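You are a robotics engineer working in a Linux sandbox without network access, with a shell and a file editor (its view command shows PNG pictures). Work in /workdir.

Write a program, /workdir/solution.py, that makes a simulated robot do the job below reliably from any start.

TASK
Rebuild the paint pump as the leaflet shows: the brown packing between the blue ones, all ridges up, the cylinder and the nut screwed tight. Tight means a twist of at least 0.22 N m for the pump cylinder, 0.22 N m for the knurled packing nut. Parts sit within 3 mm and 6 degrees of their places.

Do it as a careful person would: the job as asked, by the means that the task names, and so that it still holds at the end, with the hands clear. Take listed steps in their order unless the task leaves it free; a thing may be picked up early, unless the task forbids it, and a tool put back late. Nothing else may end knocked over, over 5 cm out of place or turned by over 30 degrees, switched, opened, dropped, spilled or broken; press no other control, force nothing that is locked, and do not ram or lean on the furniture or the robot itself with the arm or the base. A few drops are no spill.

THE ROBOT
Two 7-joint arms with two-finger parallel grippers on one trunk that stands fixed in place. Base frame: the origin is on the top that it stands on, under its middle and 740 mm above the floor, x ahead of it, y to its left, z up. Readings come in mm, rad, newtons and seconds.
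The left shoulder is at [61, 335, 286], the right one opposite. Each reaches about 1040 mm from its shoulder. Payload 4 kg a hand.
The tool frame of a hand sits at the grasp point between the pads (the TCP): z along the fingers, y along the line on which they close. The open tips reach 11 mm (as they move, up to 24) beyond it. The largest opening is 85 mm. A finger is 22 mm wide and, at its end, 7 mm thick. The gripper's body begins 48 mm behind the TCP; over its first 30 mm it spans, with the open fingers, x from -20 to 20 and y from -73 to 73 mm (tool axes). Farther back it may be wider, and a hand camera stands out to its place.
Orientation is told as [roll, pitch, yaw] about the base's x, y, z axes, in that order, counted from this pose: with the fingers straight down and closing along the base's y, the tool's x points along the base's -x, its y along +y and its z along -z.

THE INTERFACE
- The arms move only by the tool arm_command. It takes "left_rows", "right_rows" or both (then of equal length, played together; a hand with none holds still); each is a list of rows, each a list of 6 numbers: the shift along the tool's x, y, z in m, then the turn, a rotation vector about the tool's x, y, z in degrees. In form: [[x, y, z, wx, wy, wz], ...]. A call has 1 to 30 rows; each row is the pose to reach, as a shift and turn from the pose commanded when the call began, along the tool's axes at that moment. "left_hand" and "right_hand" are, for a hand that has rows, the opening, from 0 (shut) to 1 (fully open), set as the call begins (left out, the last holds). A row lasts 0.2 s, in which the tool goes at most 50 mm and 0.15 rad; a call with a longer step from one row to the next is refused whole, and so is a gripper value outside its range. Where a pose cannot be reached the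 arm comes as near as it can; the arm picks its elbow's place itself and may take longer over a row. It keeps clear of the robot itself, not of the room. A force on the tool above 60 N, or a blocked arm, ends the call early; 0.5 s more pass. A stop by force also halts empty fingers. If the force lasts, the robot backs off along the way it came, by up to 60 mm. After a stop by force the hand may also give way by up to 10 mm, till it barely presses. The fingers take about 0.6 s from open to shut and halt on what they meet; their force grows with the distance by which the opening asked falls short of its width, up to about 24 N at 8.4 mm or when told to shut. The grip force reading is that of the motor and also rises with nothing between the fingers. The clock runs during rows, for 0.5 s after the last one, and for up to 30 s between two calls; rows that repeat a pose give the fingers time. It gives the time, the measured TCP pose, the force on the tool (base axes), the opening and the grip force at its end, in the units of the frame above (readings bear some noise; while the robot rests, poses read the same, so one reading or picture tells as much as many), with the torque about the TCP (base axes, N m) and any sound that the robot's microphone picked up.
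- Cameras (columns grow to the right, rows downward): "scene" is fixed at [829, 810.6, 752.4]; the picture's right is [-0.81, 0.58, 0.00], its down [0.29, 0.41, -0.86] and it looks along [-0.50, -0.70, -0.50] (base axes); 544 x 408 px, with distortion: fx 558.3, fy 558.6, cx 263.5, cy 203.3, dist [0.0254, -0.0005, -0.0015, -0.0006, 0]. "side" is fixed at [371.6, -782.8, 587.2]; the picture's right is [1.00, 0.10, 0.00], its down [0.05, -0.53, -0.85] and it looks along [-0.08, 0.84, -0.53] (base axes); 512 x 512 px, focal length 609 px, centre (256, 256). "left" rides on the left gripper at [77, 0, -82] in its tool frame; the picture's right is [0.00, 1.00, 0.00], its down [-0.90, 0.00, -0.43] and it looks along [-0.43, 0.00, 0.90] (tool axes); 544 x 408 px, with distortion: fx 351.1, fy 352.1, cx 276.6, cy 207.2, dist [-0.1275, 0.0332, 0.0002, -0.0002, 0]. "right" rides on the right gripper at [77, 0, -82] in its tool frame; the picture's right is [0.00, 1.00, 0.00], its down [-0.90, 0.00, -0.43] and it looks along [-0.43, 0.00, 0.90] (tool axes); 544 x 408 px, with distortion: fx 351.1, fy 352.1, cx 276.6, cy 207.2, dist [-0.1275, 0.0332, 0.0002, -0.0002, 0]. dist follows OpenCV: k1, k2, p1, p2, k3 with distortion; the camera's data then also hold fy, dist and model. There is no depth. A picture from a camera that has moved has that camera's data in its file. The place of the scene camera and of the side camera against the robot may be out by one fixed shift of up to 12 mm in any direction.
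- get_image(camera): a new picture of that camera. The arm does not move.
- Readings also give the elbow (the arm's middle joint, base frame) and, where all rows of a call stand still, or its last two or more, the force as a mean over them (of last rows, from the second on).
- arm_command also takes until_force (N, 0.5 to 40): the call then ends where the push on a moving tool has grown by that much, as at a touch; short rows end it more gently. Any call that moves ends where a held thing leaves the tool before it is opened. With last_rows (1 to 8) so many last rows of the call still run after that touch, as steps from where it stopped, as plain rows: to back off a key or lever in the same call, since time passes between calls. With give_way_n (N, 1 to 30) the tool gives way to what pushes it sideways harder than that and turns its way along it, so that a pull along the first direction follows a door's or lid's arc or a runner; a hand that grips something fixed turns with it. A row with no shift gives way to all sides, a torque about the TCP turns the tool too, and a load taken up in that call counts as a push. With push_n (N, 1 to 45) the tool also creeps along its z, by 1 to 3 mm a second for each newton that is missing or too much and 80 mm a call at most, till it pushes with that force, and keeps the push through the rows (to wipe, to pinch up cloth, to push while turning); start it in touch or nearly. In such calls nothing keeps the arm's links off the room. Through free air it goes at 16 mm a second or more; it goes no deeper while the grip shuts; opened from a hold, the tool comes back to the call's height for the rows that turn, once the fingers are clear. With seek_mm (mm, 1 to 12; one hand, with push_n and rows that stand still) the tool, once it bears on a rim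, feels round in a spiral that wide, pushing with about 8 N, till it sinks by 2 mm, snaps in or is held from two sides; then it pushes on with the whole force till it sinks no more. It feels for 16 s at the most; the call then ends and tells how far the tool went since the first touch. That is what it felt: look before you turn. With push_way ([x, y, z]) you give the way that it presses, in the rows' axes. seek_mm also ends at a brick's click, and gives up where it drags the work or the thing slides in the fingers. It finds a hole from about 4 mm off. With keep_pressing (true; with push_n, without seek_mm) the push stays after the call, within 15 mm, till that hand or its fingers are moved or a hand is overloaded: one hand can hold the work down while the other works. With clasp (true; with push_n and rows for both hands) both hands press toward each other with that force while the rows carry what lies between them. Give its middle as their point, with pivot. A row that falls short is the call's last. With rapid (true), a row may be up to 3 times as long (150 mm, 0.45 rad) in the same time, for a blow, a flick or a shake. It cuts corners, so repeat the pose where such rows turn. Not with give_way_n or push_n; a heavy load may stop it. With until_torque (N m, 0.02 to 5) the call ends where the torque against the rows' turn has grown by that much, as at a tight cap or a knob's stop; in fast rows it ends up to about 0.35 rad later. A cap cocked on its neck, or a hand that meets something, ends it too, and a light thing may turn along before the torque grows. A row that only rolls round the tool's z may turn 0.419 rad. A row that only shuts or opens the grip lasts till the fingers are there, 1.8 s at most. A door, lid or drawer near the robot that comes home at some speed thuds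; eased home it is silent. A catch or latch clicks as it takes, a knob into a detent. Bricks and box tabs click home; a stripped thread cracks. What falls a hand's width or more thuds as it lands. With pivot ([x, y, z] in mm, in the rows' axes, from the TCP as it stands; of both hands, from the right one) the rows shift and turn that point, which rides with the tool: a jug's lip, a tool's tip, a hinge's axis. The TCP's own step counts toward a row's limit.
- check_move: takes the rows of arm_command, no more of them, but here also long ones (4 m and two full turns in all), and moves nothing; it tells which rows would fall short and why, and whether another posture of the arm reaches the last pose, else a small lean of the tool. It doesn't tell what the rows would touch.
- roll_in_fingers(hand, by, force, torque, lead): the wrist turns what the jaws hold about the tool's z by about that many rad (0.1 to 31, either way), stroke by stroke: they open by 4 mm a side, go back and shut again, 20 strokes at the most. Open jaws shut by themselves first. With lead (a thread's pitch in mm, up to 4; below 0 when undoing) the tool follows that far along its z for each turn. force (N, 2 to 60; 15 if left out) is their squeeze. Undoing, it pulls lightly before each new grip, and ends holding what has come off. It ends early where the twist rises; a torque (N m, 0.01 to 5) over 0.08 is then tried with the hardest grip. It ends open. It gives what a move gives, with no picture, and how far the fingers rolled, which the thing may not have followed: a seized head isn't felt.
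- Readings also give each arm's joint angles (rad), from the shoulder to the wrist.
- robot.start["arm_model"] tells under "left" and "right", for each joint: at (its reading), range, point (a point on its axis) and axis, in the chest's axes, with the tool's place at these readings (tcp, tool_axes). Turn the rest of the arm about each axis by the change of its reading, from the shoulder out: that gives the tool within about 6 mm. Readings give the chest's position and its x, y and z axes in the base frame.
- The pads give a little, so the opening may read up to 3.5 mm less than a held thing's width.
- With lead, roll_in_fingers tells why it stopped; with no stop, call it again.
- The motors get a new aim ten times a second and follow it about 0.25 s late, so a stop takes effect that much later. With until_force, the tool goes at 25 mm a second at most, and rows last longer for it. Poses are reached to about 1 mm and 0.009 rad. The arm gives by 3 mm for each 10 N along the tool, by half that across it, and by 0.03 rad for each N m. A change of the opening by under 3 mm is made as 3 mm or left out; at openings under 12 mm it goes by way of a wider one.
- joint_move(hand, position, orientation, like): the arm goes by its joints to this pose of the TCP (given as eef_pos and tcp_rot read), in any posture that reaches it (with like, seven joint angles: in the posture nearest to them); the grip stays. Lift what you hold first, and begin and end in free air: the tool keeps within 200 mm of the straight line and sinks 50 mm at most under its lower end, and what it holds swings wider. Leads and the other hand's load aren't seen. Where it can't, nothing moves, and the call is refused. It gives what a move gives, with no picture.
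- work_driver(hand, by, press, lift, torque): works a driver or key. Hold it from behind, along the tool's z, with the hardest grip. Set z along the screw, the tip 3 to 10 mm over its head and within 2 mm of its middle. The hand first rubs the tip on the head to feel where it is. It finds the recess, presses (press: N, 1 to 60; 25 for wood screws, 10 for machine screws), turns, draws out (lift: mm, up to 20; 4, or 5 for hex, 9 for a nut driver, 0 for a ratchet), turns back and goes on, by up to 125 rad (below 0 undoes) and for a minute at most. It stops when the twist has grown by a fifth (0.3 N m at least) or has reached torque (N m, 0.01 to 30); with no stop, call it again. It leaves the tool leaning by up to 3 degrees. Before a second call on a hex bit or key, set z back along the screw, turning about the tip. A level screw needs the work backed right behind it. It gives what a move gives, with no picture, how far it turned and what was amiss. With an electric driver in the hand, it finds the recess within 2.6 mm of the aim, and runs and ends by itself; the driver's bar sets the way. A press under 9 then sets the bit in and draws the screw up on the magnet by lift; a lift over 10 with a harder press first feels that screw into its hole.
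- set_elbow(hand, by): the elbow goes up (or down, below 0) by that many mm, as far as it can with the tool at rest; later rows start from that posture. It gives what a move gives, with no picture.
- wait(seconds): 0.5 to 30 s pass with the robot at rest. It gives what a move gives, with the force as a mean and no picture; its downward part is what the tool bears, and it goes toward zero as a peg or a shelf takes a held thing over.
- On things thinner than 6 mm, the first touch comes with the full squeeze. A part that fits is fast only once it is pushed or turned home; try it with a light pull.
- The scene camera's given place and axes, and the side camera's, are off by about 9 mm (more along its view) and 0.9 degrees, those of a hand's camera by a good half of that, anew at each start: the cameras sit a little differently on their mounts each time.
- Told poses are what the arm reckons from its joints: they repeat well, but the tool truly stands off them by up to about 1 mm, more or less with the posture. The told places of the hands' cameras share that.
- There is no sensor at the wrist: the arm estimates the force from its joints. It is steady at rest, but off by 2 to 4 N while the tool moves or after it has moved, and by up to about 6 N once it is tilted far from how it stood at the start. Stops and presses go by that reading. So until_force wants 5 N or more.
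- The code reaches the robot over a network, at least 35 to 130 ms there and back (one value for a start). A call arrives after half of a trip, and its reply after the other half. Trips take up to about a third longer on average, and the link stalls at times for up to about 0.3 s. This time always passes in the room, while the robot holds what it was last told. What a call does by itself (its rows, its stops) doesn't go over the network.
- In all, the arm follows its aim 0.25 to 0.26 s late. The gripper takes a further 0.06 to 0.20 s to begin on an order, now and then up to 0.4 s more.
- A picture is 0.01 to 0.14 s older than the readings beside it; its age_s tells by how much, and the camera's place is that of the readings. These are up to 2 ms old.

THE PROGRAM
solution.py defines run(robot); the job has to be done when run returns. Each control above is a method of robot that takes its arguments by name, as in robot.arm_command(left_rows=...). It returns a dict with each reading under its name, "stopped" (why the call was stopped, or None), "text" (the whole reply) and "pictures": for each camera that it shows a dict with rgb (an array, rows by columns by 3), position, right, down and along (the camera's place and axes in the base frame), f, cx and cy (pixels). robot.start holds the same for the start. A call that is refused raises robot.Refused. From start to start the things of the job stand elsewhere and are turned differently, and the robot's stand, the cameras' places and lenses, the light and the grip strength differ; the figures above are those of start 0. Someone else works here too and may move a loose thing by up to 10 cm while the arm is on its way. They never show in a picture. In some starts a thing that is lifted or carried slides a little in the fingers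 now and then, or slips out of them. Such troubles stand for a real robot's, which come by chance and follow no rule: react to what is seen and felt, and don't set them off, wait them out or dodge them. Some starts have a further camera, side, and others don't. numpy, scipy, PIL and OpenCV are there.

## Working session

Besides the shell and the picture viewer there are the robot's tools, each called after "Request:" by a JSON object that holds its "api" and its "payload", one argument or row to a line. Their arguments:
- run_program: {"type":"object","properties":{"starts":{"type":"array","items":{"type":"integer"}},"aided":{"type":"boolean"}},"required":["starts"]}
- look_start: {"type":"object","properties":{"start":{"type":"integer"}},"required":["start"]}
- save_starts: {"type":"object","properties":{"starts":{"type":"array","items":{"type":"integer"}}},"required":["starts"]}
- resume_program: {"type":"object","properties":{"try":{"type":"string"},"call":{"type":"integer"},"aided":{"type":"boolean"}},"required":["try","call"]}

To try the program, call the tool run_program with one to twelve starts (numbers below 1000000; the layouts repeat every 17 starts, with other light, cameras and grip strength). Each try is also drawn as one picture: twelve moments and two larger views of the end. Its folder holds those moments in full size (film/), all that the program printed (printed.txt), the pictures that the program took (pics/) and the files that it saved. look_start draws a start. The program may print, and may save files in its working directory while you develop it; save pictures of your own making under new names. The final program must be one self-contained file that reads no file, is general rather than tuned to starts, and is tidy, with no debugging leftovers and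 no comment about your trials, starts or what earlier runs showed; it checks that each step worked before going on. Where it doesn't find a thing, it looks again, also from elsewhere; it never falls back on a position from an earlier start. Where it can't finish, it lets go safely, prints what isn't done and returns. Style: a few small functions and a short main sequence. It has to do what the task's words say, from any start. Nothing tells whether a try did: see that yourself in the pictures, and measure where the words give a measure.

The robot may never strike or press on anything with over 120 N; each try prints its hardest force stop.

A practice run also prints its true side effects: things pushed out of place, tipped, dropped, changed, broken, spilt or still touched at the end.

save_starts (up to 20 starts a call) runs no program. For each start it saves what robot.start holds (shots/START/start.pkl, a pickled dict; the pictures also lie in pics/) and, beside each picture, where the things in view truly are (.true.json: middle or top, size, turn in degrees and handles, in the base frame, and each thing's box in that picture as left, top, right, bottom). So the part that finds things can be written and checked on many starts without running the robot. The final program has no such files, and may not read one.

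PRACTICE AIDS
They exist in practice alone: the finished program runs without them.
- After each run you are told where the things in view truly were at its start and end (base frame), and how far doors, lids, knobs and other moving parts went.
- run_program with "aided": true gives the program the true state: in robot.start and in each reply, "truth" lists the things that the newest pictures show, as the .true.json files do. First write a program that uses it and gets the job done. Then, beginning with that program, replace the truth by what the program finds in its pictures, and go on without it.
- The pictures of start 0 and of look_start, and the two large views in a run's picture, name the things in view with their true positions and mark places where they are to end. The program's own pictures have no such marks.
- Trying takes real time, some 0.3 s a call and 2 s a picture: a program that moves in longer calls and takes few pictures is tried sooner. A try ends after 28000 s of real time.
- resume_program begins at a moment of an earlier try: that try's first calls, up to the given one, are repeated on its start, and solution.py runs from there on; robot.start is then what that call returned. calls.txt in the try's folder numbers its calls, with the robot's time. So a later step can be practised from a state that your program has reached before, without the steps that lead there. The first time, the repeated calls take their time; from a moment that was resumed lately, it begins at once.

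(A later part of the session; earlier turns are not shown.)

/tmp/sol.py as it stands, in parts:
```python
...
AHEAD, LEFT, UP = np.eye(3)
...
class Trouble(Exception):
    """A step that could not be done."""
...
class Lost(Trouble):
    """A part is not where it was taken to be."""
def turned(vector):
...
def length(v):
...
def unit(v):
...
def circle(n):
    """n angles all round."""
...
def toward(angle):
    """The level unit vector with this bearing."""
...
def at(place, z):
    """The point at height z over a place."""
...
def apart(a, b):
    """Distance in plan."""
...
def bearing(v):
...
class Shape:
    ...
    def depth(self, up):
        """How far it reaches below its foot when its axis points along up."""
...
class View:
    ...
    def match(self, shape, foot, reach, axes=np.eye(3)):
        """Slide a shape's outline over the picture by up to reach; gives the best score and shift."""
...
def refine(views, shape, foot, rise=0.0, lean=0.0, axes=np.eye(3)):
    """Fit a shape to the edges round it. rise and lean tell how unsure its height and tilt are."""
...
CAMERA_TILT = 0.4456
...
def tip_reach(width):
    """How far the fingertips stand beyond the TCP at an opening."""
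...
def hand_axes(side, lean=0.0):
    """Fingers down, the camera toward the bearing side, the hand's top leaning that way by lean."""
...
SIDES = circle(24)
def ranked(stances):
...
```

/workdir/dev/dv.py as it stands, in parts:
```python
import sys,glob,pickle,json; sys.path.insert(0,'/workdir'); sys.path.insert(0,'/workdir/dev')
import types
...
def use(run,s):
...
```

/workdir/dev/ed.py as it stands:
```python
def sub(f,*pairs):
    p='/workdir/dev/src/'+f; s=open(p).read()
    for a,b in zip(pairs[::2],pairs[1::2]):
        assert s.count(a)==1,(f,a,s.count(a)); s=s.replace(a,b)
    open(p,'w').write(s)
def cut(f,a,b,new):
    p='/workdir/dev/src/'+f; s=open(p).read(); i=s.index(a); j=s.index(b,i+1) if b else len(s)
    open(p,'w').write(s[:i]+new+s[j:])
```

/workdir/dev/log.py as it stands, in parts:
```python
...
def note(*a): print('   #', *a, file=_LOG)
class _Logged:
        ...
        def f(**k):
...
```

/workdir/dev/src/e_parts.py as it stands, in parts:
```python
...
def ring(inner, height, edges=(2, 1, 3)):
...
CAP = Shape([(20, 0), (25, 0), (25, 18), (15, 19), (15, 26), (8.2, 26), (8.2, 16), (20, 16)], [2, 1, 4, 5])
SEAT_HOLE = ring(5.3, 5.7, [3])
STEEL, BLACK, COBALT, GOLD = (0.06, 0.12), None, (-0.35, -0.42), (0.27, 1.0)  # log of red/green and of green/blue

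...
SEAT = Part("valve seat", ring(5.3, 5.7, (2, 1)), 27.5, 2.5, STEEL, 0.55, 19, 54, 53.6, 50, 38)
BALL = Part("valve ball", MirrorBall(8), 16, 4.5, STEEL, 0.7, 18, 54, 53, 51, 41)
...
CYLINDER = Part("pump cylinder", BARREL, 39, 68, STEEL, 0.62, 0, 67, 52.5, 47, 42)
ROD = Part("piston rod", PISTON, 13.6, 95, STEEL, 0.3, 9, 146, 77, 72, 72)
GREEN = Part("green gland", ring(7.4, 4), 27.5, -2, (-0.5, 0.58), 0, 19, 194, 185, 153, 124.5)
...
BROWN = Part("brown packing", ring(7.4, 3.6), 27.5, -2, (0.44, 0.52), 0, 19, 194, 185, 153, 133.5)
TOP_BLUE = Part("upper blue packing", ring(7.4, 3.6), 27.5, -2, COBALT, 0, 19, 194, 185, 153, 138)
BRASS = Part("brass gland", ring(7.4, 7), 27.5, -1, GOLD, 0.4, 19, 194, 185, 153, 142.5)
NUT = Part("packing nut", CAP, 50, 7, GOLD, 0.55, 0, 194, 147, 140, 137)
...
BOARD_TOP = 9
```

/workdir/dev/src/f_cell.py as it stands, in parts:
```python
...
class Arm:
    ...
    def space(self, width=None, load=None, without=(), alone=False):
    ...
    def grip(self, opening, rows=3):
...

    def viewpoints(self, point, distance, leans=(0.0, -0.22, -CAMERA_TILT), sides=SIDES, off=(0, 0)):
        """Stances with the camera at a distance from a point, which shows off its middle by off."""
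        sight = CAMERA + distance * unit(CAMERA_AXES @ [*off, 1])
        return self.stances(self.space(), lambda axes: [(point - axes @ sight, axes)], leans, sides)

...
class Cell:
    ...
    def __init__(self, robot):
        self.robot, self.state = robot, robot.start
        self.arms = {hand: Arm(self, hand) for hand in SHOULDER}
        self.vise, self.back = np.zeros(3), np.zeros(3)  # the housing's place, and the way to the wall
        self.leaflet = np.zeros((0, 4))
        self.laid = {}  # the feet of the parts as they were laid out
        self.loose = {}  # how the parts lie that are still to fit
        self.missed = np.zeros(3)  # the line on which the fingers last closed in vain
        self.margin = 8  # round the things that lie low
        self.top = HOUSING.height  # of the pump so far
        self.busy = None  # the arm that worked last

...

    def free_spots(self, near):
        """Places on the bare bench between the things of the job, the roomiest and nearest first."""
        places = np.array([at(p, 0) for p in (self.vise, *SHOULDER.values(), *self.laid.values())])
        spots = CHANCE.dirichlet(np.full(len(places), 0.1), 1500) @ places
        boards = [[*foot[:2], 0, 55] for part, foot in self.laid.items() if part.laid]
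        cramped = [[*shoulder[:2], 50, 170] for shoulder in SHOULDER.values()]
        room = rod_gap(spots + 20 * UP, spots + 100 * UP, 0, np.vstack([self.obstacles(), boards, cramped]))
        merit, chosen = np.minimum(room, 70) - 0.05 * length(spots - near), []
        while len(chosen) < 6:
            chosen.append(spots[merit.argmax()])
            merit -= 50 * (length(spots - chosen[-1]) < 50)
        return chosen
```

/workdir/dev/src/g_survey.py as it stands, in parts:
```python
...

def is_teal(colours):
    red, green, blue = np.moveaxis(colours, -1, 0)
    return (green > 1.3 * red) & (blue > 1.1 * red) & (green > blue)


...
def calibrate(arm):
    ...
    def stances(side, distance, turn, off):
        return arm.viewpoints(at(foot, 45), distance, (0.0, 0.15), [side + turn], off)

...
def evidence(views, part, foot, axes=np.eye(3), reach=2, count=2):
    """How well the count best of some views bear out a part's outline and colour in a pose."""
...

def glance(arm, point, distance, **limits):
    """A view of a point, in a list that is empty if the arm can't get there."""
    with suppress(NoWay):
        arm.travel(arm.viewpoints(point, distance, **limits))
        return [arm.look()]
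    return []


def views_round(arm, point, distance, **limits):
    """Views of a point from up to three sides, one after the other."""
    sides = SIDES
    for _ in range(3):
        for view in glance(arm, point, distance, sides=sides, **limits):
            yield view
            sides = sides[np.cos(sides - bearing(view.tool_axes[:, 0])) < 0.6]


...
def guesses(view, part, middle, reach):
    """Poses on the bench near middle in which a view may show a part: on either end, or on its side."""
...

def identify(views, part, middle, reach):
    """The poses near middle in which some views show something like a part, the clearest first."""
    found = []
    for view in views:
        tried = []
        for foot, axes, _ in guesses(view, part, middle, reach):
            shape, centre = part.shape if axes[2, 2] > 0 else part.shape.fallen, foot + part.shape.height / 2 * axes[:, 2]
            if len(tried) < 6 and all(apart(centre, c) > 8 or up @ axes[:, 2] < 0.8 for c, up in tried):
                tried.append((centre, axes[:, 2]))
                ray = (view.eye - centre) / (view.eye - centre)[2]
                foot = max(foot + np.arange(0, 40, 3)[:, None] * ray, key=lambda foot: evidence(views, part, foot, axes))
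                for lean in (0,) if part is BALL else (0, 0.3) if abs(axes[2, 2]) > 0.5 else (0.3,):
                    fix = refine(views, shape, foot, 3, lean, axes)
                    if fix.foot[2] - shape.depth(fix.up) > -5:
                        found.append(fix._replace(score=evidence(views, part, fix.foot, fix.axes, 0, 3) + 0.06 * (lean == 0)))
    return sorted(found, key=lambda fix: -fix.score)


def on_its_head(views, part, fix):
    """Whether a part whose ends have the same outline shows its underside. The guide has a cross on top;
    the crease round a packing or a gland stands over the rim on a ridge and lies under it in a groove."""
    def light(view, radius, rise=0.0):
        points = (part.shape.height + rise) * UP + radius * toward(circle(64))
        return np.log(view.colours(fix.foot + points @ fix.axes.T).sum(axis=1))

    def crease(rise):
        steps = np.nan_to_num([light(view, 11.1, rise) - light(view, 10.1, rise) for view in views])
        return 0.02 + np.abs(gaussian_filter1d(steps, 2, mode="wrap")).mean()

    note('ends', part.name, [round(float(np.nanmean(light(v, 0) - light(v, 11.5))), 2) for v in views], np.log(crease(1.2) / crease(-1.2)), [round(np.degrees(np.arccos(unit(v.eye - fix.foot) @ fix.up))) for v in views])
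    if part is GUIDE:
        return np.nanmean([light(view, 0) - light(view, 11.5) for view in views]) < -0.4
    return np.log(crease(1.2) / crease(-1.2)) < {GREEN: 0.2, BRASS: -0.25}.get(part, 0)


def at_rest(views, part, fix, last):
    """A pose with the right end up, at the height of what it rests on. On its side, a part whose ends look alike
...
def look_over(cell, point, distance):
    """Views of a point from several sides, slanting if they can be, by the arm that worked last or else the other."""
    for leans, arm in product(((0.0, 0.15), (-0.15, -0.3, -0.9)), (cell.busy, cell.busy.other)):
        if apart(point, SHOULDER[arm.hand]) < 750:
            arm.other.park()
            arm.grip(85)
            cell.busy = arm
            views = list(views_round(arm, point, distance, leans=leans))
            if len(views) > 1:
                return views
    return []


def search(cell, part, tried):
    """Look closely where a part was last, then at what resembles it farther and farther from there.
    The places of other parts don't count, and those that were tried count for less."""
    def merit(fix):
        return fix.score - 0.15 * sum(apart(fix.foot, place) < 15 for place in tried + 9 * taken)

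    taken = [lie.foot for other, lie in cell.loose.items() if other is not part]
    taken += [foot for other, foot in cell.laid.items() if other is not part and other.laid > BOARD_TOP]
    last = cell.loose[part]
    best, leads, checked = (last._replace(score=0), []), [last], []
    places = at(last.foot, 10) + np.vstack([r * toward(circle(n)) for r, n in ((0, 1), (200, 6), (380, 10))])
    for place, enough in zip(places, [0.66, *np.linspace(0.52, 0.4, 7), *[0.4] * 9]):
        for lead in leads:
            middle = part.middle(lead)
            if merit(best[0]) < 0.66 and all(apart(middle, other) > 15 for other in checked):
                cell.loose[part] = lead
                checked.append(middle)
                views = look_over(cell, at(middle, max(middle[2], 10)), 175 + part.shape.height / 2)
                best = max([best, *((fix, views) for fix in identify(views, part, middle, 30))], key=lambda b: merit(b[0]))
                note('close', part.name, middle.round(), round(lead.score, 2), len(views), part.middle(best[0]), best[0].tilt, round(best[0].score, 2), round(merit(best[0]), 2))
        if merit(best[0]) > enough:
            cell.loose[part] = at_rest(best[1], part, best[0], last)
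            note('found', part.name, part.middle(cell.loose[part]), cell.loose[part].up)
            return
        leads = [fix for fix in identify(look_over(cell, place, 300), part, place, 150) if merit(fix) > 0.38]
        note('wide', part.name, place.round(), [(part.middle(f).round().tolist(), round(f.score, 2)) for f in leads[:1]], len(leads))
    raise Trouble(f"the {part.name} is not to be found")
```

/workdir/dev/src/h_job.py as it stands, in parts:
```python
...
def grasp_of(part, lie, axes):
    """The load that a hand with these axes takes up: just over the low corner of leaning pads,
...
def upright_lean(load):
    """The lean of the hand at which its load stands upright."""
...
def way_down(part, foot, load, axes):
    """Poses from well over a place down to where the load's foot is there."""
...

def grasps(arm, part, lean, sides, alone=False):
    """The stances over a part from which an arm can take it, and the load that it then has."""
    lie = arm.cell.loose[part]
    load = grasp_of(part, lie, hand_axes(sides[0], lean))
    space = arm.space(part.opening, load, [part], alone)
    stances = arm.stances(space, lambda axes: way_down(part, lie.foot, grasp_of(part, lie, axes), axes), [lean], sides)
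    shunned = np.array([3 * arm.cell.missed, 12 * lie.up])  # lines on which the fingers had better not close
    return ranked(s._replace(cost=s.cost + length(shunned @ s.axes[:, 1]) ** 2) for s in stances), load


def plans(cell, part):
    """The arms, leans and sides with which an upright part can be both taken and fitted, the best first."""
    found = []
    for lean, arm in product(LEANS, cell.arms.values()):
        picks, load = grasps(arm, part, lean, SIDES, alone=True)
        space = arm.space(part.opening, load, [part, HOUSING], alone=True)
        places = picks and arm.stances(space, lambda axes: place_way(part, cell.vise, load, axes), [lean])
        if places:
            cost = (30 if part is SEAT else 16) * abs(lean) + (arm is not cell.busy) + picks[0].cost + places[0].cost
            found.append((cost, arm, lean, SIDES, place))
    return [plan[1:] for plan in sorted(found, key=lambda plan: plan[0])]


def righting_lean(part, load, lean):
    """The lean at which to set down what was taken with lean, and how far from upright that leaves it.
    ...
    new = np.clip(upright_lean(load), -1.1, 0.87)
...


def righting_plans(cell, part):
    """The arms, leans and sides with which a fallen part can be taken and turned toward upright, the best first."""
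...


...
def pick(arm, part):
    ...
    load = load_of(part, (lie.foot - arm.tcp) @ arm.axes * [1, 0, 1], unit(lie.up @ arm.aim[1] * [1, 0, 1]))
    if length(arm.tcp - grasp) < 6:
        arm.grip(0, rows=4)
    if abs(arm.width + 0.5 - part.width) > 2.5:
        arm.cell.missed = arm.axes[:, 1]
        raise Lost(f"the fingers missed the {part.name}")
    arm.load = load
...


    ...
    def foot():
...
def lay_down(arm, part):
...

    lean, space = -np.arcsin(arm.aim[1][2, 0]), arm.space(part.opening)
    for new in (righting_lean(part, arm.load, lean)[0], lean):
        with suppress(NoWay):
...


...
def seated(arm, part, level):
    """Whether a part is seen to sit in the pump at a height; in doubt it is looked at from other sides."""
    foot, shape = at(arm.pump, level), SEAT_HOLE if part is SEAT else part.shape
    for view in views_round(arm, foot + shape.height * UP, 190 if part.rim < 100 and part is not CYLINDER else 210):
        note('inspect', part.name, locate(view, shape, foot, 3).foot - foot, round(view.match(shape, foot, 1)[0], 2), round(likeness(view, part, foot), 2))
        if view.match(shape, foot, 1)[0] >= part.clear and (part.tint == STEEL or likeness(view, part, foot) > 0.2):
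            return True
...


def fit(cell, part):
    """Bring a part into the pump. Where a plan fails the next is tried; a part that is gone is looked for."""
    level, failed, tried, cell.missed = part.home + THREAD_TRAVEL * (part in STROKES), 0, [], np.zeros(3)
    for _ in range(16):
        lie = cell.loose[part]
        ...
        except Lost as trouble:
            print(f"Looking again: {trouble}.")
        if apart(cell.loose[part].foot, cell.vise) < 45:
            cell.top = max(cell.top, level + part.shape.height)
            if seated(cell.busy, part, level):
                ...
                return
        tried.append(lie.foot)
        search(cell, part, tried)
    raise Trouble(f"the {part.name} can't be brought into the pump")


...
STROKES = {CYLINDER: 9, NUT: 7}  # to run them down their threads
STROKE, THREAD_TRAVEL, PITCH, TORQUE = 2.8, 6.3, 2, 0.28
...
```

View /tmp/g.png

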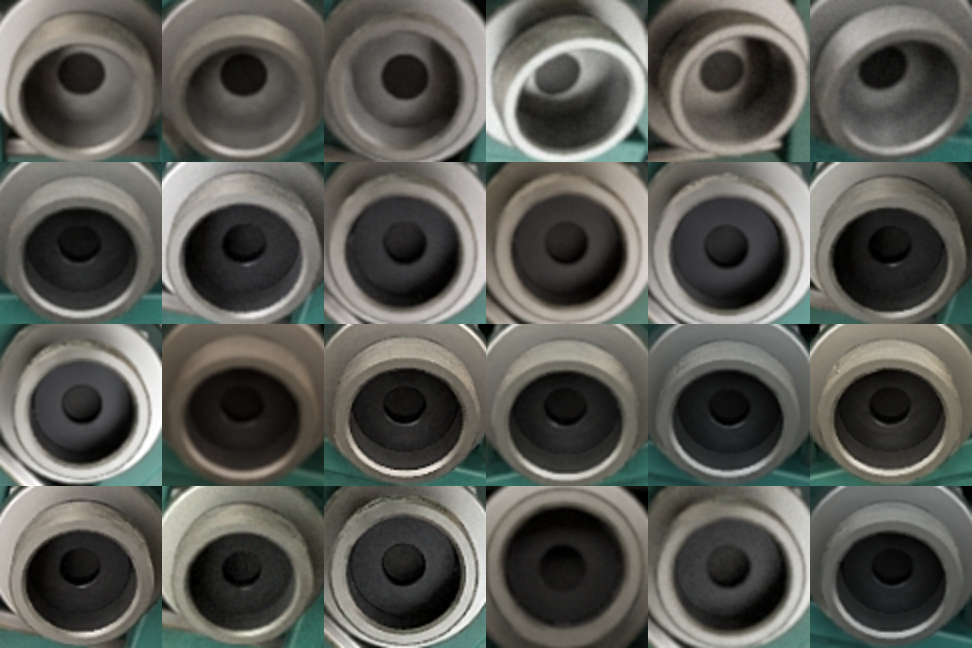

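```bash
cd /workdir && cp -r dev/src dev/old/src_031 && cat > /tmp/e.py <<'E'
import sys; sys.path.insert(0,'/workdir/dev')
from ed import *
sub('e_parts.py','''SEAT_HOLE = ring(5.3, 5.7, [3])
''','''SEAT_HOLE, BARE_HOLE = ring(5.3, 5.7, [3]), ring(6.25, 0.5, [3])
''')
sub('f_cell.py','''    def free_spots(self, near):''','''    def floor(self, points):
        """The height of what is under some points: the bench, a board or the vise's plate."""
        slabs = [(self.vise, self.back, (57, 70))]
        for middle, end in ((BALL, SEAT), (BROWN, GREEN)):
            along = unit(at(self.laid[end] - self.laid[middle], 0))
            slabs.append((self.laid[middle] + 35 * np.cross(UP, along), along, (105, 70)))
        return BOARD_TOP * np.any([(np.abs((points - middle) @ np.c_[along, np.cross(UP, along)]) < half).all(axis=-1)
                                   for middle, along, half in slabs], axis=0)

    def free_spots(self, near):''','''        self.busy = None''','''        self.deadline = np.inf  # for the search for a part
        self.busy = None''')
cut('g_survey.py','def identify(','def on_its_head','''def identify(views, part, middle, reach):
    """The poses near middle in which some views show something like a part, the clearest first.
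    A level pose is preferred to one that fits a little better."""
    def weigh(centre, axes, lean):
        shape = part.shape if axes[2, 2] > 0.1 else part.shape.fallen
        fix = refine(views, shape, centre - shape.height / 2 * axes[:, 2], 3, lean, axes)
        score = evidence(views, part, fix.foot, fix.axes, 0, 3) + 0.06 * (lean == 0)
        return fix._replace(score=score * (fix.foot[2] - shape.depth(fix.up) > -5))

    found = []
    for view in views:
        tried = []
        for guess in guesses(view, part, middle, reach):
            centre, axes = part.middle(guess), guess.axes
            if len(tried) < 6 and all(apart(centre, other) > 8 or up @ guess.up < 0.8 for other, up in tried):
                tried.append((centre, guess.up))
                ray = (view.eye - centre) / (view.eye - centre)[2]
                rise = max(range(0, 40, 3), key=lambda rise: evidence(views, part, guess.foot + rise * ray, axes))
                leans = (0,) if part is BALL else (0, 0.3) if abs(guess.up[2]) > 0.5 else (0.3,)
                found += [weigh(centre + rise * ray, axes, lean) for lean in leans]
    if found and part is not BALL:
        best = max(found, key=lambda fix: fix.score)
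        found += [weigh(part.middle(best), turn @ best.axes, 0.3) for turn in turned(0.35 * toward(circle(8)))]
    return sorted(found, key=lambda fix: -fix.score)


''')
cut('g_survey.py','def search(',None,'''def search(cell, part, tried):
    """Look closely where a part was last, then at what resembles it farther and farther from there.
    The pump and the places of other parts don't count, and places that were tried count for less."""
    def merit(fix):
        middle = part.middle(fix)
        if apart(middle, cell.vise) < 50 or any(apart(middle, place) < 15 for place in taken):
            return 0
        return fix.score - 0.15 * sum(apart(middle, place) < 15 for place in tried)

    taken = [part.middle(lie) for other, lie in cell.loose.items() if other is not part]
    taken += [foot for other, foot in cell.laid.items() if other is not part and other.laid > BOARD_TOP]
    last = cell.loose[part]
    best, seen_in, leads, checked = last._replace(score=0), [], [last], []
    places = at(last.foot, 10) + np.vstack([r * toward(circle(n)) for r, n in ((0, 1), (200, 6), (380, 10))])
    for place, enough in zip([*places, None], [0.66, *np.linspace(0.56, 0.5, 7), *[0.5] * 10]):
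        for lead in leads:
            middle = part.middle(lead)
            if (lead is last or merit(best) < min(merit(lead) + 0.15, 0.66)) and all(apart(middle, p) > 15 for p in checked):
                cell.loose[part] = lead
                checked.append(middle)
                views = look_over(cell, at(middle, max(middle[2], 10)), 175 + part.shape.height / 2)
                for fix in identify(views, part, middle, 30):
                    if merit(fix) > merit(best):
                        best, seen_in = fix, views
                note('close', part.name, middle.round(), round(lead.score, 2), len(views), part.middle(best), best.tilt, round(best.score, 2), round(merit(best), 2))
        if merit(best) > enough - 0.1 * (part is CYLINDER):
            cell.loose[part] = at_rest(seen_in, part, best, last)
            note('found', part.name, part.middle(cell.loose[part]), cell.loose[part].up)
            return
        if place is None or cell.state["clock"] > cell.deadline:
            raise Trouble(f"the {part.name} is not to be found")
        leads = [fix for fix in identify(look_over(cell, place, 300), part, place, 150) if merit(fix) > 0.38]
        note('wide', part.name, place.round(), [(part.middle(f).round().tolist(), round(float(f.score), 2)) for f in leads[:1]], len(leads))
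''')
sub('g_survey.py','taken = [part.middle(lie) for other','taken = [lie.foot for other')
cut('h_job.py','def grasps(','def plans(','''def grasps(arm, part, lean, sides, alone=False):
    """The stances over a part from which an arm can take it, and the load that it then has."""
    def way(axes):
        return way_down(part, lie.foot, grasp_of(part, lie, axes), axes)

    def snags(axes):
        """The cost of fingers that meet a board, close where they did in vain, or close askew."""
        half, tip = part.opening / 2, tip_reach(part.opening)
        tips = product((-13, -4, 4, 13), (-half - 9, 1 - half, half - 1, half + 9), (tip, tip - 8, tip - 16))
        tips = way(axes)[-1][0] + np.array(list(tips)) @ axes.T
        return np.maximum(arm.cell.floor(tips) - tips[:, 2], 0).sum() + 8 * (axes[:, 1] @ arm.cell.missed) ** 2 + 140 * (axes[:, 1] @ lie.up) ** 2

    lie = arm.cell.loose[part]
    load = grasp_of(part, lie, hand_axes(sides[0], lean))
    stances = arm.stances(arm.space(part.opening, load, [part], alone), way, [lean], sides)
    return ranked(s._replace(cost=s.cost + snags(s.axes)) for s in stances), load


''')
cut('h_job.py','def righting_lean(','def righting_plans(','''def righting_lean(part, load):
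    """The lean at which to set a load down, and how far from upright that leaves it:
    so that it topples onto its foot, or else on its side."""
    goal = upright_lean(load)
    new = np.clip(goal, -1.1, 0.87)
    if abs(goal - new) > np.arctan2(part.shape.radius - 2, part.shape.height / 2):
        new = np.clip(goal - np.sign(goal) * np.pi / 2, -1.1, 0.87)
    return new, abs(goal - new)


''')
sub('h_job.py','righting_lean(part, load, lean)','righting_lean(part, load)','righting_lean(part, arm.load, lean)[0]','righting_lean(part, arm.load)[0]',
'''    if length(arm.tcp - grasp) < 6:
        arm.grip(0, rows=4)
''','''    short = length(arm.tcp - grasp)
    if short < BOARD_TOP + 2:
        arm.grip(0, rows=4)
''','''        raise Lost(f"the fingers missed the {part.name}")''','''        raise (NoWay if short > 3 else Lost)(f"the fingers missed the {part.name}")''',
'''    foot, shape = at(arm.pump, level), SEAT_HOLE if part is SEAT else part.shape
    for view in views_round(arm, foot + shape.height * UP, 190 if part.rim < 100 and part is not CYLINDER else 210):
''','''    foot, shape = at(arm.pump, level), SEAT_HOLE if part is SEAT else part.shape
    distance = 190 if part.rim < 100 and part is not CYLINDER else 210
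    for view in views_round(arm, foot + shape.height * UP, distance, SLANTS if part is SEAT else OVERHEAD):
''','''        if view.match(shape, foot, 1)[0] >= part.clear and''','''        clear = max(part.clear, view.match(BARE_HOLE, foot, 1)[0] * (part is SEAT))
        if view.match(shape, foot, 1)[0] >= clear and''',
'''    level, failed, tried, cell.missed = part.home + THREAD_TRAVEL * (part in STROKES), 0, [], np.zeros(3)
''','''    level, failed, tried = part.home + THREAD_TRAVEL * (part in STROKES), 0, []
    cell.missed, cell.deadline = np.zeros(3), cell.state["clock"] + 1200
''','''            print(f"Looking again: {trouble}.")
''','''            print(f"Looking again: {trouble}.")
            tried.append(part.middle(lie))
''','''        tried.append(lie.foot)
''','')
sub('g_survey.py','''def glance(arm, point, distance, **limits):''','''def glance(arm, point, distance, leans=OVERHEAD, sides=SIDES):''','arm.viewpoints(point, distance, **limits)','arm.viewpoints(point, distance, leans, sides)',
'def views_round(arm, point, distance, **limits):','def views_round(arm, point, distance, leans):','glance(arm, point, distance, sides=sides, **limits)','glance(arm, point, distance, leans, sides)',
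'distance, (0.0, 0.15), [side + turn], off)','distance, SLANTS, [side + turn], off)','product(((0.0, 0.15), (-0.15, -0.3, -0.9))','product((SLANTS, (-0.15, -0.3, -0.9))','views_round(arm, point, distance, leans=leans)','views_round(arm, point, distance, leans)',
'''def is_teal(''','''OVERHEAD, SLANTS = (0.0, -0.22, -CAMERA_TILT), (0.0, 0.15)  # the hand's leans for looking


def is_teal(''')
sub('f_cell.py','def viewpoints(self, point, distance, leans=(0.0, -0.22, -CAMERA_TILT), sides=SIDES, off=(0, 0)):','def viewpoints(self, point, distance, leans, sides, off=(0, 0)):')
E
python3 /tmp/e.py && ./mk.sh </dev/null && cat > /tmp/s.py <<'E'
import sys,time; sys.path.insert(0,'/workdir/dev')
from dv import *
for s,p,n,name in ((3,SEAT,24,'valve seat'),(3,SEAT,40,'valve seat'),(3,BRASS,252,'brass gland'),(3,BRASS,266,'brass gland'),(3,BRASS,283,'brass gland'),(3,BRASS,325,'brass gland'),(9,TOP_BLUE,572,'blue packing'),(9,BRASS,592,'brass gland'),(3,ROD,125,'piston rod'),(3,ROD,120,'piston rod'),(9,NUT,622,'knurled packing nut'),(3,CYLINDER,71,'pump cylinder'))[int(sys.argv[1])::2]:
    use(31,s); vs=[load(31,k) for k in (n-2,n-1,n)]
    t=min((t for t in vs[-1].truth if t['name']==name),key=lambda t:t['centre'][2]); c=np.array(t['centre'],float); t0=time.time()
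    fs=identify(vs,p,c+[5,-4,0],30); f=fs[0]
    print(s,p.name,n,c,t['tilt'],'|',(p.middle(f)-c).round(1),round(np.degrees(f.tilt)),round(np.degrees(bearing(f.up))),round(f.score,2),f'{time.time()-t0:.0f}s',[(round(np.degrees(f.tilt)),round(float(f.score),2)) for f in fs[1:4]])
    if p in (BRASS,TOP_BLUE): on_its_head(vs,p,f)
E
(timeout 500 python3 -u /tmp/s.py 0 > /tmp/t0 2>&1 & timeout 500 python3 -u /tmp/s.py 1 > /tmp/t1 2>&1; wait); cat /tmp/t0 /tmp/t1
```

```text
3 valve seat 24 [ 150. -216.   17.] 23 | [-0.2  0.4 -0.5] 22 57 0.79 6s [(22, 0.79), (22, 0.79), (27, 0.79)]
3 brass gland 252 [ 437. -483.   10.] 32 | [-1.2  0.3 -0.3] 33 52 0.81 8s [(33, 0.81), (33, 0.81), (33, 0.81)]
   # ends brass gland [-2.2, -1.39, -0.1] -0.022666603 [19, 47, 64]
3 brass gland 283 [ 437. -482.   10.] 31 | [-0.6 -0.4 -1.1] 31 51 0.86 8s [(32, 0.86), (31, 0.86), (15, 0.75)]
   # ends brass gland [-2.17, -2.83, -1.04] 0.06337718 [6, 29, 49]
9 upper blue packing 572 [ 397. -512.    8.] 154 | [ 0.2 -0.1  0.6] 25 57 0.85 8s [(25, 0.84), (25, 0.84), (25, 0.84)]
   # ends upper blue packing [-2.22, -0.94, -0.87] -0.6035262 [24, 44, 52]
3 piston rod 125 [ 303. -151.    8.] 92 | [3.6 4.7 0.9] 96 -16 0.53 14s [(93, 0.52), (92, 0.52), (92, 0.51)]
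9 packing nut 622 [ 379. -383.   13.] 180 | [-0.2  0.5 -0.5] 180 168 0.72 13s [(180, 0.71), (179, 0.66), (179, 0.66)]
3 valve seat 40 [ 226. -203.    8.] 20 | [ 0.3  0.4 -0.7] 22 -37 0.65 6s [(22, 0.65), (22, 0.65), (21, 0.65)]
3 brass gland 266 [ 437. -483.   10.] 31 | [-0.7  0.5 -0.8] 32 52 0.86 8s [(31, 0.86), (29, 0.85), (13, 0.75)]
   # ends brass gland [-2.31, -2.63, -0.95] -0.057734624 [6, 29, 49]
3 brass gland 325 [ 437. -482.   10.] 30 | [ 0.  -0.6 -0.7] 30 52 0.86 8s [(30, 0.86), (30, 0.86), (30, 0.86)]
   # ends brass gland [-2.42, -2.38, -2.55] 0.037934568 [10, 19, 35]
9 brass gland 592 [ 375. -414.    4.] 0 | [ 0.5  0.2 -0.1] 0 53 0.96 8s [(0, 0.96), (0, 0.96), (2, 0.91)]
   # ends brass gland [-1.35, -0.08, -1.17] 0.018575871 [32, 26, 28]
3 piston rod 120 [ 335. -156.    9.] 92 | [ 1.7 -0.8 -1.7] 93 8 0.57 14s [(93, 0.57), (93, 0.56), (93, 0.56)]
3 pump cylinder 71 [ 372. -195.   22.] 94 | [-0.3  0.1 -0.6] 93 67 0.49 18s [(93, 0.48), (92, 0.47), (94, 0.47)]
```

```bash
cd /workdir && ls && wc -l dev/src/*.py && cat mk.sh && cat dev/src/a_head.py dev/src/b_vision.py
```

```text
dev
mk.sh
mont.py
pics
runs
shots
solution.py
start0
   76 dev/src/a_head.py
  230 dev/src/b_vision.py
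   96 dev/src/c_arm.py
  117 dev/src/d_plan.py
   49 dev/src/e_parts.py
  199 dev/src/f_cell.py
  333 dev/src/g_survey.py
  316 dev/src/h_job.py
 1416 total
#!/bin/bash
# ./mk.sh [dev]  : build solution.py from the sources (+ stdin); dev adds the logging wrapper
cd /workdir; cat dev/src/[a-h]_*.py - > /tmp/sol.py
if [ "$1" = dev ]; then cat /tmp/sol.py dev/log.py > solution.py; else grep -v '^ *note(' /tmp/sol.py > solution.py; fi
python3 -c "import ast;ast.parse(open('solution.py').read())"
"""Rebuild the paint pump in the leaflet's order. Lengths are in mm, angles in rad."""
from collections import namedtuple
from contextlib import suppress
from functools import cached_property
from itertools import islice, product

import cv2
import numpy as np
from scipy.ndimage import gaussian_filter1d
from scipy.optimize import least_squares
from scipy.spatial.transform import Rotation

AHEAD, LEFT, UP = np.eye(3)
DOWN = np.diag([-1.0, 1.0, -1.0])  # the tool's axes at roll = pitch = yaw = 0
CHANCE = np.random.default_rng(0)


class Trouble(Exception):
    """A step that could not be done."""


class NoWay(Trouble):
    """An arm can't get to a place."""


class Lost(Trouble):
    """A part is not where it was taken to be."""


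def turned(vector):
    return Rotation.from_rotvec(vector).as_matrix()


def spin(axis, angle):
    return turned(np.multiply.outer(angle, axis))


def pointing(up):
    """Axes whose third points along up."""
    return spin(UP, bearing(up)) @ spin(LEFT, np.arctan2(np.hypot(*up[:2]), up[2]))


def wrap(angle):
    return (angle + np.pi) % (2 * np.pi) - np.pi


def length(v):
    return np.linalg.norm(v, axis=-1)


def unit(v):
    return v / length(v)[..., None]


def circle(n):
    """n angles all round."""
    return np.linspace(0, 2 * np.pi, int(n), endpoint=False)


def toward(angle):
    """The level unit vector with this bearing."""
    return np.stack([np.cos(angle), np.sin(angle), 0 * angle], axis=-1)


def at(place, z):
    """The point at height z over a place."""
    return np.array([place[0], place[1], z], float)


def apart(a, b):
    """Distance in plan."""
    return float(np.hypot(a[0] - b[0], a[1] - b[1]))


def bearing(v):
    return float(np.arctan2(v[1], v[0]))

# ---------------------------------------------------------------- seeing round things

class Shape:
    """A solid of revolution: its half section as (radius, height) corners, the corners that
    show as edges (the clearest first), and the upright walls whose flanks show."""

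    def __init__(self, section, edges, walls=()):
        self.section, self.corners = np.array(section, float), list(edges)
        self.edges, self.walls = self.section[self.corners], walls
        self.radius, self.height = self.section.max(axis=0)
        solid = np.zeros((1500, 300), np.uint8)
        cv2.fillPoly(solid, [np.round((self.section + [0, 10]) * 10).astype(np.int32)], 1)
        self.solid = cv2.erode(solid, np.ones((3, 3), np.uint8))

    @cached_property
    def fallen(self):
        """The same with all its outer walls and the edges of its underside."""
        walls = [(r, low + 1, high - 1) for (r, low), (next_r, high) in zip(self.section, self.section[1:])
                 if abs(next_r - r) < 0.5 and high > low + 6]
        return Shape(self.section, [k for k in dict.fromkeys([1, *self.corners, 0]) if self.section[k, 0]], walls)

    def depth(self, up):
        """How far it reaches below its foot when its axis points along up."""
        return (self.section[:, 0] * np.hypot(*up[:2]) - self.section[:, 1] * up[2]).max()

    def outline(self, eye):
        """Points and tangents of the edges that can be seen from eye, in the shape's frame."""
        points, tangents = [], []
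        for r, z in self.edges:
            out = toward(circle(24 + 2.5 * r))
            points.append(r * out + z * UP)
            tangents.append(np.cross(UP, out))
        for r, low, high in self.walls:
            if np.hypot(*eye[:2]) > 1.5 * r:
                z = np.arange(low, high, 1.5)
                for a in bearing(eye) + np.arccos(r / np.hypot(*eye[:2])) * np.array([-1, 1]):
                    points.append(np.c_[r * np.cos(a) + 0 * z, r * np.sin(a) + 0 * z, z])
                    tangents.append(np.tile(UP, (len(z), 1)))
        points, tangents = np.vstack(points), np.vstack(tangents)
        steps = np.r_[np.arange(0.4, 5, 0.4), np.arange(5, 110, 1.5)]
        ray = points[:, None] + unit(eye - points)[:, None] * steps[:, None]
        row = np.clip(np.round((ray[..., 2] + 10) * 10), 0, 1499).astype(int)
        column = np.clip(np.round(np.hypot(ray[..., 0], ray[..., 1]) * 10), 0, 299).astype(int)
        seen = ~self.solid[row, column].any(axis=1)
        return points[seen], tangents[seen]


class Torus(Shape):
    def __init__(self, radius, height):
        super().__init__([(radius, height / 2), (radius - height / 2, 0), (radius - height / 2, height)], [0])

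    def outline(self, eye):
        out = toward(circle(80))
        middle = out * (self.radius - self.height / 2) + self.height / 2 * UP
        across = unit(np.cross(np.cross(UP, out), eye - middle)) * self.height / 2
        return middle + across, np.cross(UP, out)


class MirrorBall(Shape):
    """What shows of a polished ball is the mirrored rim of what it rests on."""

    def __init__(self, radius):
        super().__init__([(0.8 * radius, 1.2 * radius), (radius, radius), (0, 0), (0, 2 * radius)], [0])

    def outline(self, eye):
        points = self.radius * (UP + unit(unit(eye - self.radius * UP) + unit(toward(circle(48)) - 0.27 * UP)))
        return points, unit(np.roll(points, -1, axis=0) - np.roll(points, 1, axis=0))


class View:
    """A picture and the pose of its camera, corrected by the error of the camera's mount."""

    def __init__(self, picture, mount=np.zeros(6)):
        self.rgb = picture["rgb"]
        self.size = np.array(self.rgb.shape[1::-1])
        self.focal = np.array([picture["f"], picture.get("fy", picture["f"])])
        self.middle = np.array([picture["cx"], picture["cy"]])
        self.dist = np.array(picture.get("dist", np.zeros(5)), float)
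        self.told = (np.array(picture["position"], float),
                     np.array([picture[k] for k in ("right", "down", "along")], float).T)
        self.free = np.ones(self.rgb.shape[:2], np.uint8)
        self.remount(mount)

    def remount(self, mount):
        position, axes = self.told
        self.eye, self.axes = position + axes @ mount[:3], axes @ turned(mount[3:])

    def project(self, points):
        local = (np.asarray(points, float) - self.eye) @ self.axes
        depth = np.maximum(local[..., 2], 1.0)
        x, y = np.clip(local[..., 0] / depth, -2, 2), np.clip(local[..., 1] / depth, -2, 2)
        k1, k2, p1, p2, k3 = self.dist
        r = x * x + y * y
        gain = 1 + r * (k1 + r * (k2 + r * k3))
        bent = np.stack([x * gain + 2 * p1 * x * y + p2 * (r + 2 * x * x),
                         y * gain + p1 * (r + 2 * y * y) + 2 * p2 * x * y], axis=-1)
        return bent * self.focal + self.middle

    def on_level(self, pixel, z):
        """Where the ray through a pixel meets the height z."""
        flat = ((np.asarray(pixel, float) - self.middle) / self.focal).reshape(1, 1, 2)
        ray = self.axes @ np.append(cv2.undistortPoints(flat, np.eye(3), self.dist).ravel(), 1)
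        return self.eye + ray * (z - self.eye[2]) / ray[2]

    def shows(self, pixels):
        inside = ((pixels > 2) & (pixels < self.size - 3)).all(axis=-1)
        u, v = np.moveaxis(np.clip(np.round(pixels), 0, self.size - 1).astype(int), -1, 0)
        return inside & (self.free[v, u] > 0)

    def colours(self, points):
        """The colours at some points; NaN where they don't show."""
        pixels = self.project(points)
        found = cv2.remap(self.blurred, pixels.reshape(1, -1, 2).astype(np.float32), None, cv2.INTER_LINEAR)
        return np.where(self.shows(pixels)[..., None], found.reshape(np.shape(points)), np.nan)

    def scale(self, point):
        """Pixels to the millimetre at a point."""
        return self.focal[0] / np.linalg.norm(point - self.eye)

    @cached_property
    def blurred(self):
        return cv2.GaussianBlur(self.rgb.astype(np.float32), (0, 0), 0.8) + 5

    @cached_property
    def smooth(self):
        return np.sqrt(self.blurred + 5) * (20 / np.sqrt(np.percentile(self.blurred, 70) / 135))

    @cached_property
    def edge_maps(self):
        """For twelve directions, how clearly an edge with that normal runs through each pixel."""
        gx = cv2.Sobel(self.smooth, -1, 1, 0, scale=0.125)
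        gy = cv2.Sobel(self.smooth, -1, 0, 1, scale=0.125)
        xx, xy, yy = (gx * gx).sum(2), (gx * gy).sum(2), (gy * gy).sum(2)
        total = xx + yy + 1e-3
        maps = []
        for a in np.arange(12) * np.pi / 12:
            share = (xx * np.cos(a) ** 2 + xy * np.sin(2 * a) + yy * np.sin(a) ** 2) / total
            maps.append((share ** 4 * total / (total + 16) * self.free).astype(np.float32))
        return maps

    def trace(self, shape, foot, axes=np.eye(3)):
        """A shape's outline as it would show: its points, their pixels and normals there."""
        points, tangents = shape.outline((self.eye - foot) @ axes)
        world = foot + points @ axes.T
        pixels = self.project(world)
        along = unit(self.project(world + 0.1 * tangents @ axes.T) - pixels + 1e-9)
        return points, pixels, np.c_[along[:, 1], -along[:, 0]]

    def match(self, shape, foot, reach, axes=np.eye(3)):
        """Slide a shape's outline over the picture by up to reach; gives the best score and shift."""
        _, pixels, normals = self.trace(shape, foot, axes)
        n = int(np.ceil(reach * self.scale(foot + shape.height * UP)))
        bins = np.round(np.arctan2(normals[:, 1], normals[:, 0]) * 12 / np.pi).astype(int) % 12
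        votes, count = np.zeros((2, 2 * n + 1, 2 * n + 1), np.float32)
        for pixel, k in zip(np.round(pixels).astype(int), bins):
            (u0, v0), (u1, v1) = np.clip(pixel - n, 0, self.size), np.clip(pixel + n + 1, 0, self.size)
            window = np.s_[v0 - pixel[1] + n:v1 - pixel[1] + n, u0 - pixel[0] + n:u1 - pixel[0] + n]
            if u1 > u0 and v1 > v0:
                votes[window] += self.edge_maps[k][v0:v1, u0:u1]
                count[window] += self.free[v0:v1, u0:u1]
        score = votes / np.maximum(count, 0.7 * len(pixels) + 1)
        v, u = np.unravel_index(score.argmax(), score.shape)
        return float(score[v, u]), np.array([u - n, v - n], float)

    def edges_near(self, shape, foot, axes, width):
        """The edges within width pixels of a shape's outline: its points, their pixels and normals."""
        points, pixels, normals = self.trace(shape, foot, axes)
        steps = np.arange(-width - 0.75, width + 0.76, 0.25)
        line = (pixels[:, None] + normals[:, None] * steps[:, None]).astype(np.float32)
        colour = cv2.remap(self.smooth, line[..., 0], line[..., 1], cv2.INTER_CUBIC)
        slope = np.linalg.norm(colour[:, 6:] - colour[:, :-6], axis=2)
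        peak = slope.argmax(axis=1)
        good = (peak > 0) & (peak < slope.shape[1] - 1) & (slope.max(axis=1) > 5) & self.shows(pixels)
        found = pixels + normals * steps[peak + 3, None]
        return points[good], found[good], normals[good]

    def misfit(self, edges, foot, axes=np.eye(3)):
        points, pixels, normals = edges
        return ((self.project(foot + points @ axes.T) - pixels) * normals).sum(axis=1)


class Fix(namedtuple("Fix", "foot axes score", defaults=(np.eye(3), 0.0))):
    """How a round thing lies, and how well the pictures bear that out."""

    up = property(lambda self: self.axes[:, 2])
    tilt = property(lambda self: np.arccos(np.clip(self.axes[2, 2], -1, 1)).round(2))


def refine(views, shape, foot, rise=0.0, lean=0.0, axes=np.eye(3)):
    """Fit a shape to the edges round it. rise and lean tell how unsure its height and tilt are."""
    def pose(x):
        turn = axes @ turned([x[3], x[4], 0])
        return foot + x[:3] + shape.height / 2 * (axes - turn)[:, 2], turn

    def residuals(x):
        return np.concatenate([v.misfit(e, *pose(x)) for v, e in zip(views, edges)] + [x / doubt])

    doubt = np.array([20, 20, rise + 1e-3, lean + 1e-5, lean + 1e-5])
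    x = np.zeros(5)
    for width in (4, 4, 2.5, 1.5, 1.5) if lean > 0.1 else (2.5, 1.5, 1.5):
        edges = [v.edges_near(shape, *pose(x), width) for v in views]
        x = least_squares(residuals, x, loss="soft_l1", f_scale=0.3, x_scale=doubt, max_nfev=12).x
    return Fix(*pose(x), np.mean([v.match(shape, pose(x)[0], 0, pose(x)[1])[0] for v in views]))


def locate(view, shape, foot, reach, rise=0.0, lean=0.0, axes=np.eye(3)):
    """Find a shape within reach of a guess for its foot."""
    best = None
    for dz in np.linspace(-rise, rise, 2 * int(rise / 4) + 1) if rise >= 4 else [0.0]:
        guess = foot + dz * UP
        for span in (reach, min(reach, 3)):
            score, shift = view.match(shape, guess, span, axes)
            edge = guess + axes[:, 2] * shape.edges[:, 1].mean()
            guess = guess + view.on_level(view.project(edge) + shift, edge[2]) - edge
        if best is None or score > best[0]:
            best = score, guess
    return refine([view], shape, best[1], rise, lean, axes)


def solve_mount(views, edges, mount, foot):
    """Fit the camera's mount and the place of a thing on the bench to its edges in several views."""
    def residuals(x):
        for view in views:
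            view.remount(x[:6])
        return np.concatenate([v.misfit(e, at(x[6:], 0)) for v, e in zip(views, edges)] + [x[:6] / doubt[:6]])

    doubt = np.array([6, 6, 10, 0.01, 0.01, 0.01, 10, 10])
    x = least_squares(residuals, np.r_[mount, foot[:2]], loss="soft_l1", f_scale=0.3, x_scale=doubt, max_nfev=25).x
    return x[:6], at(x[6:], 0), float(np.median(np.abs(residuals(x))))
```

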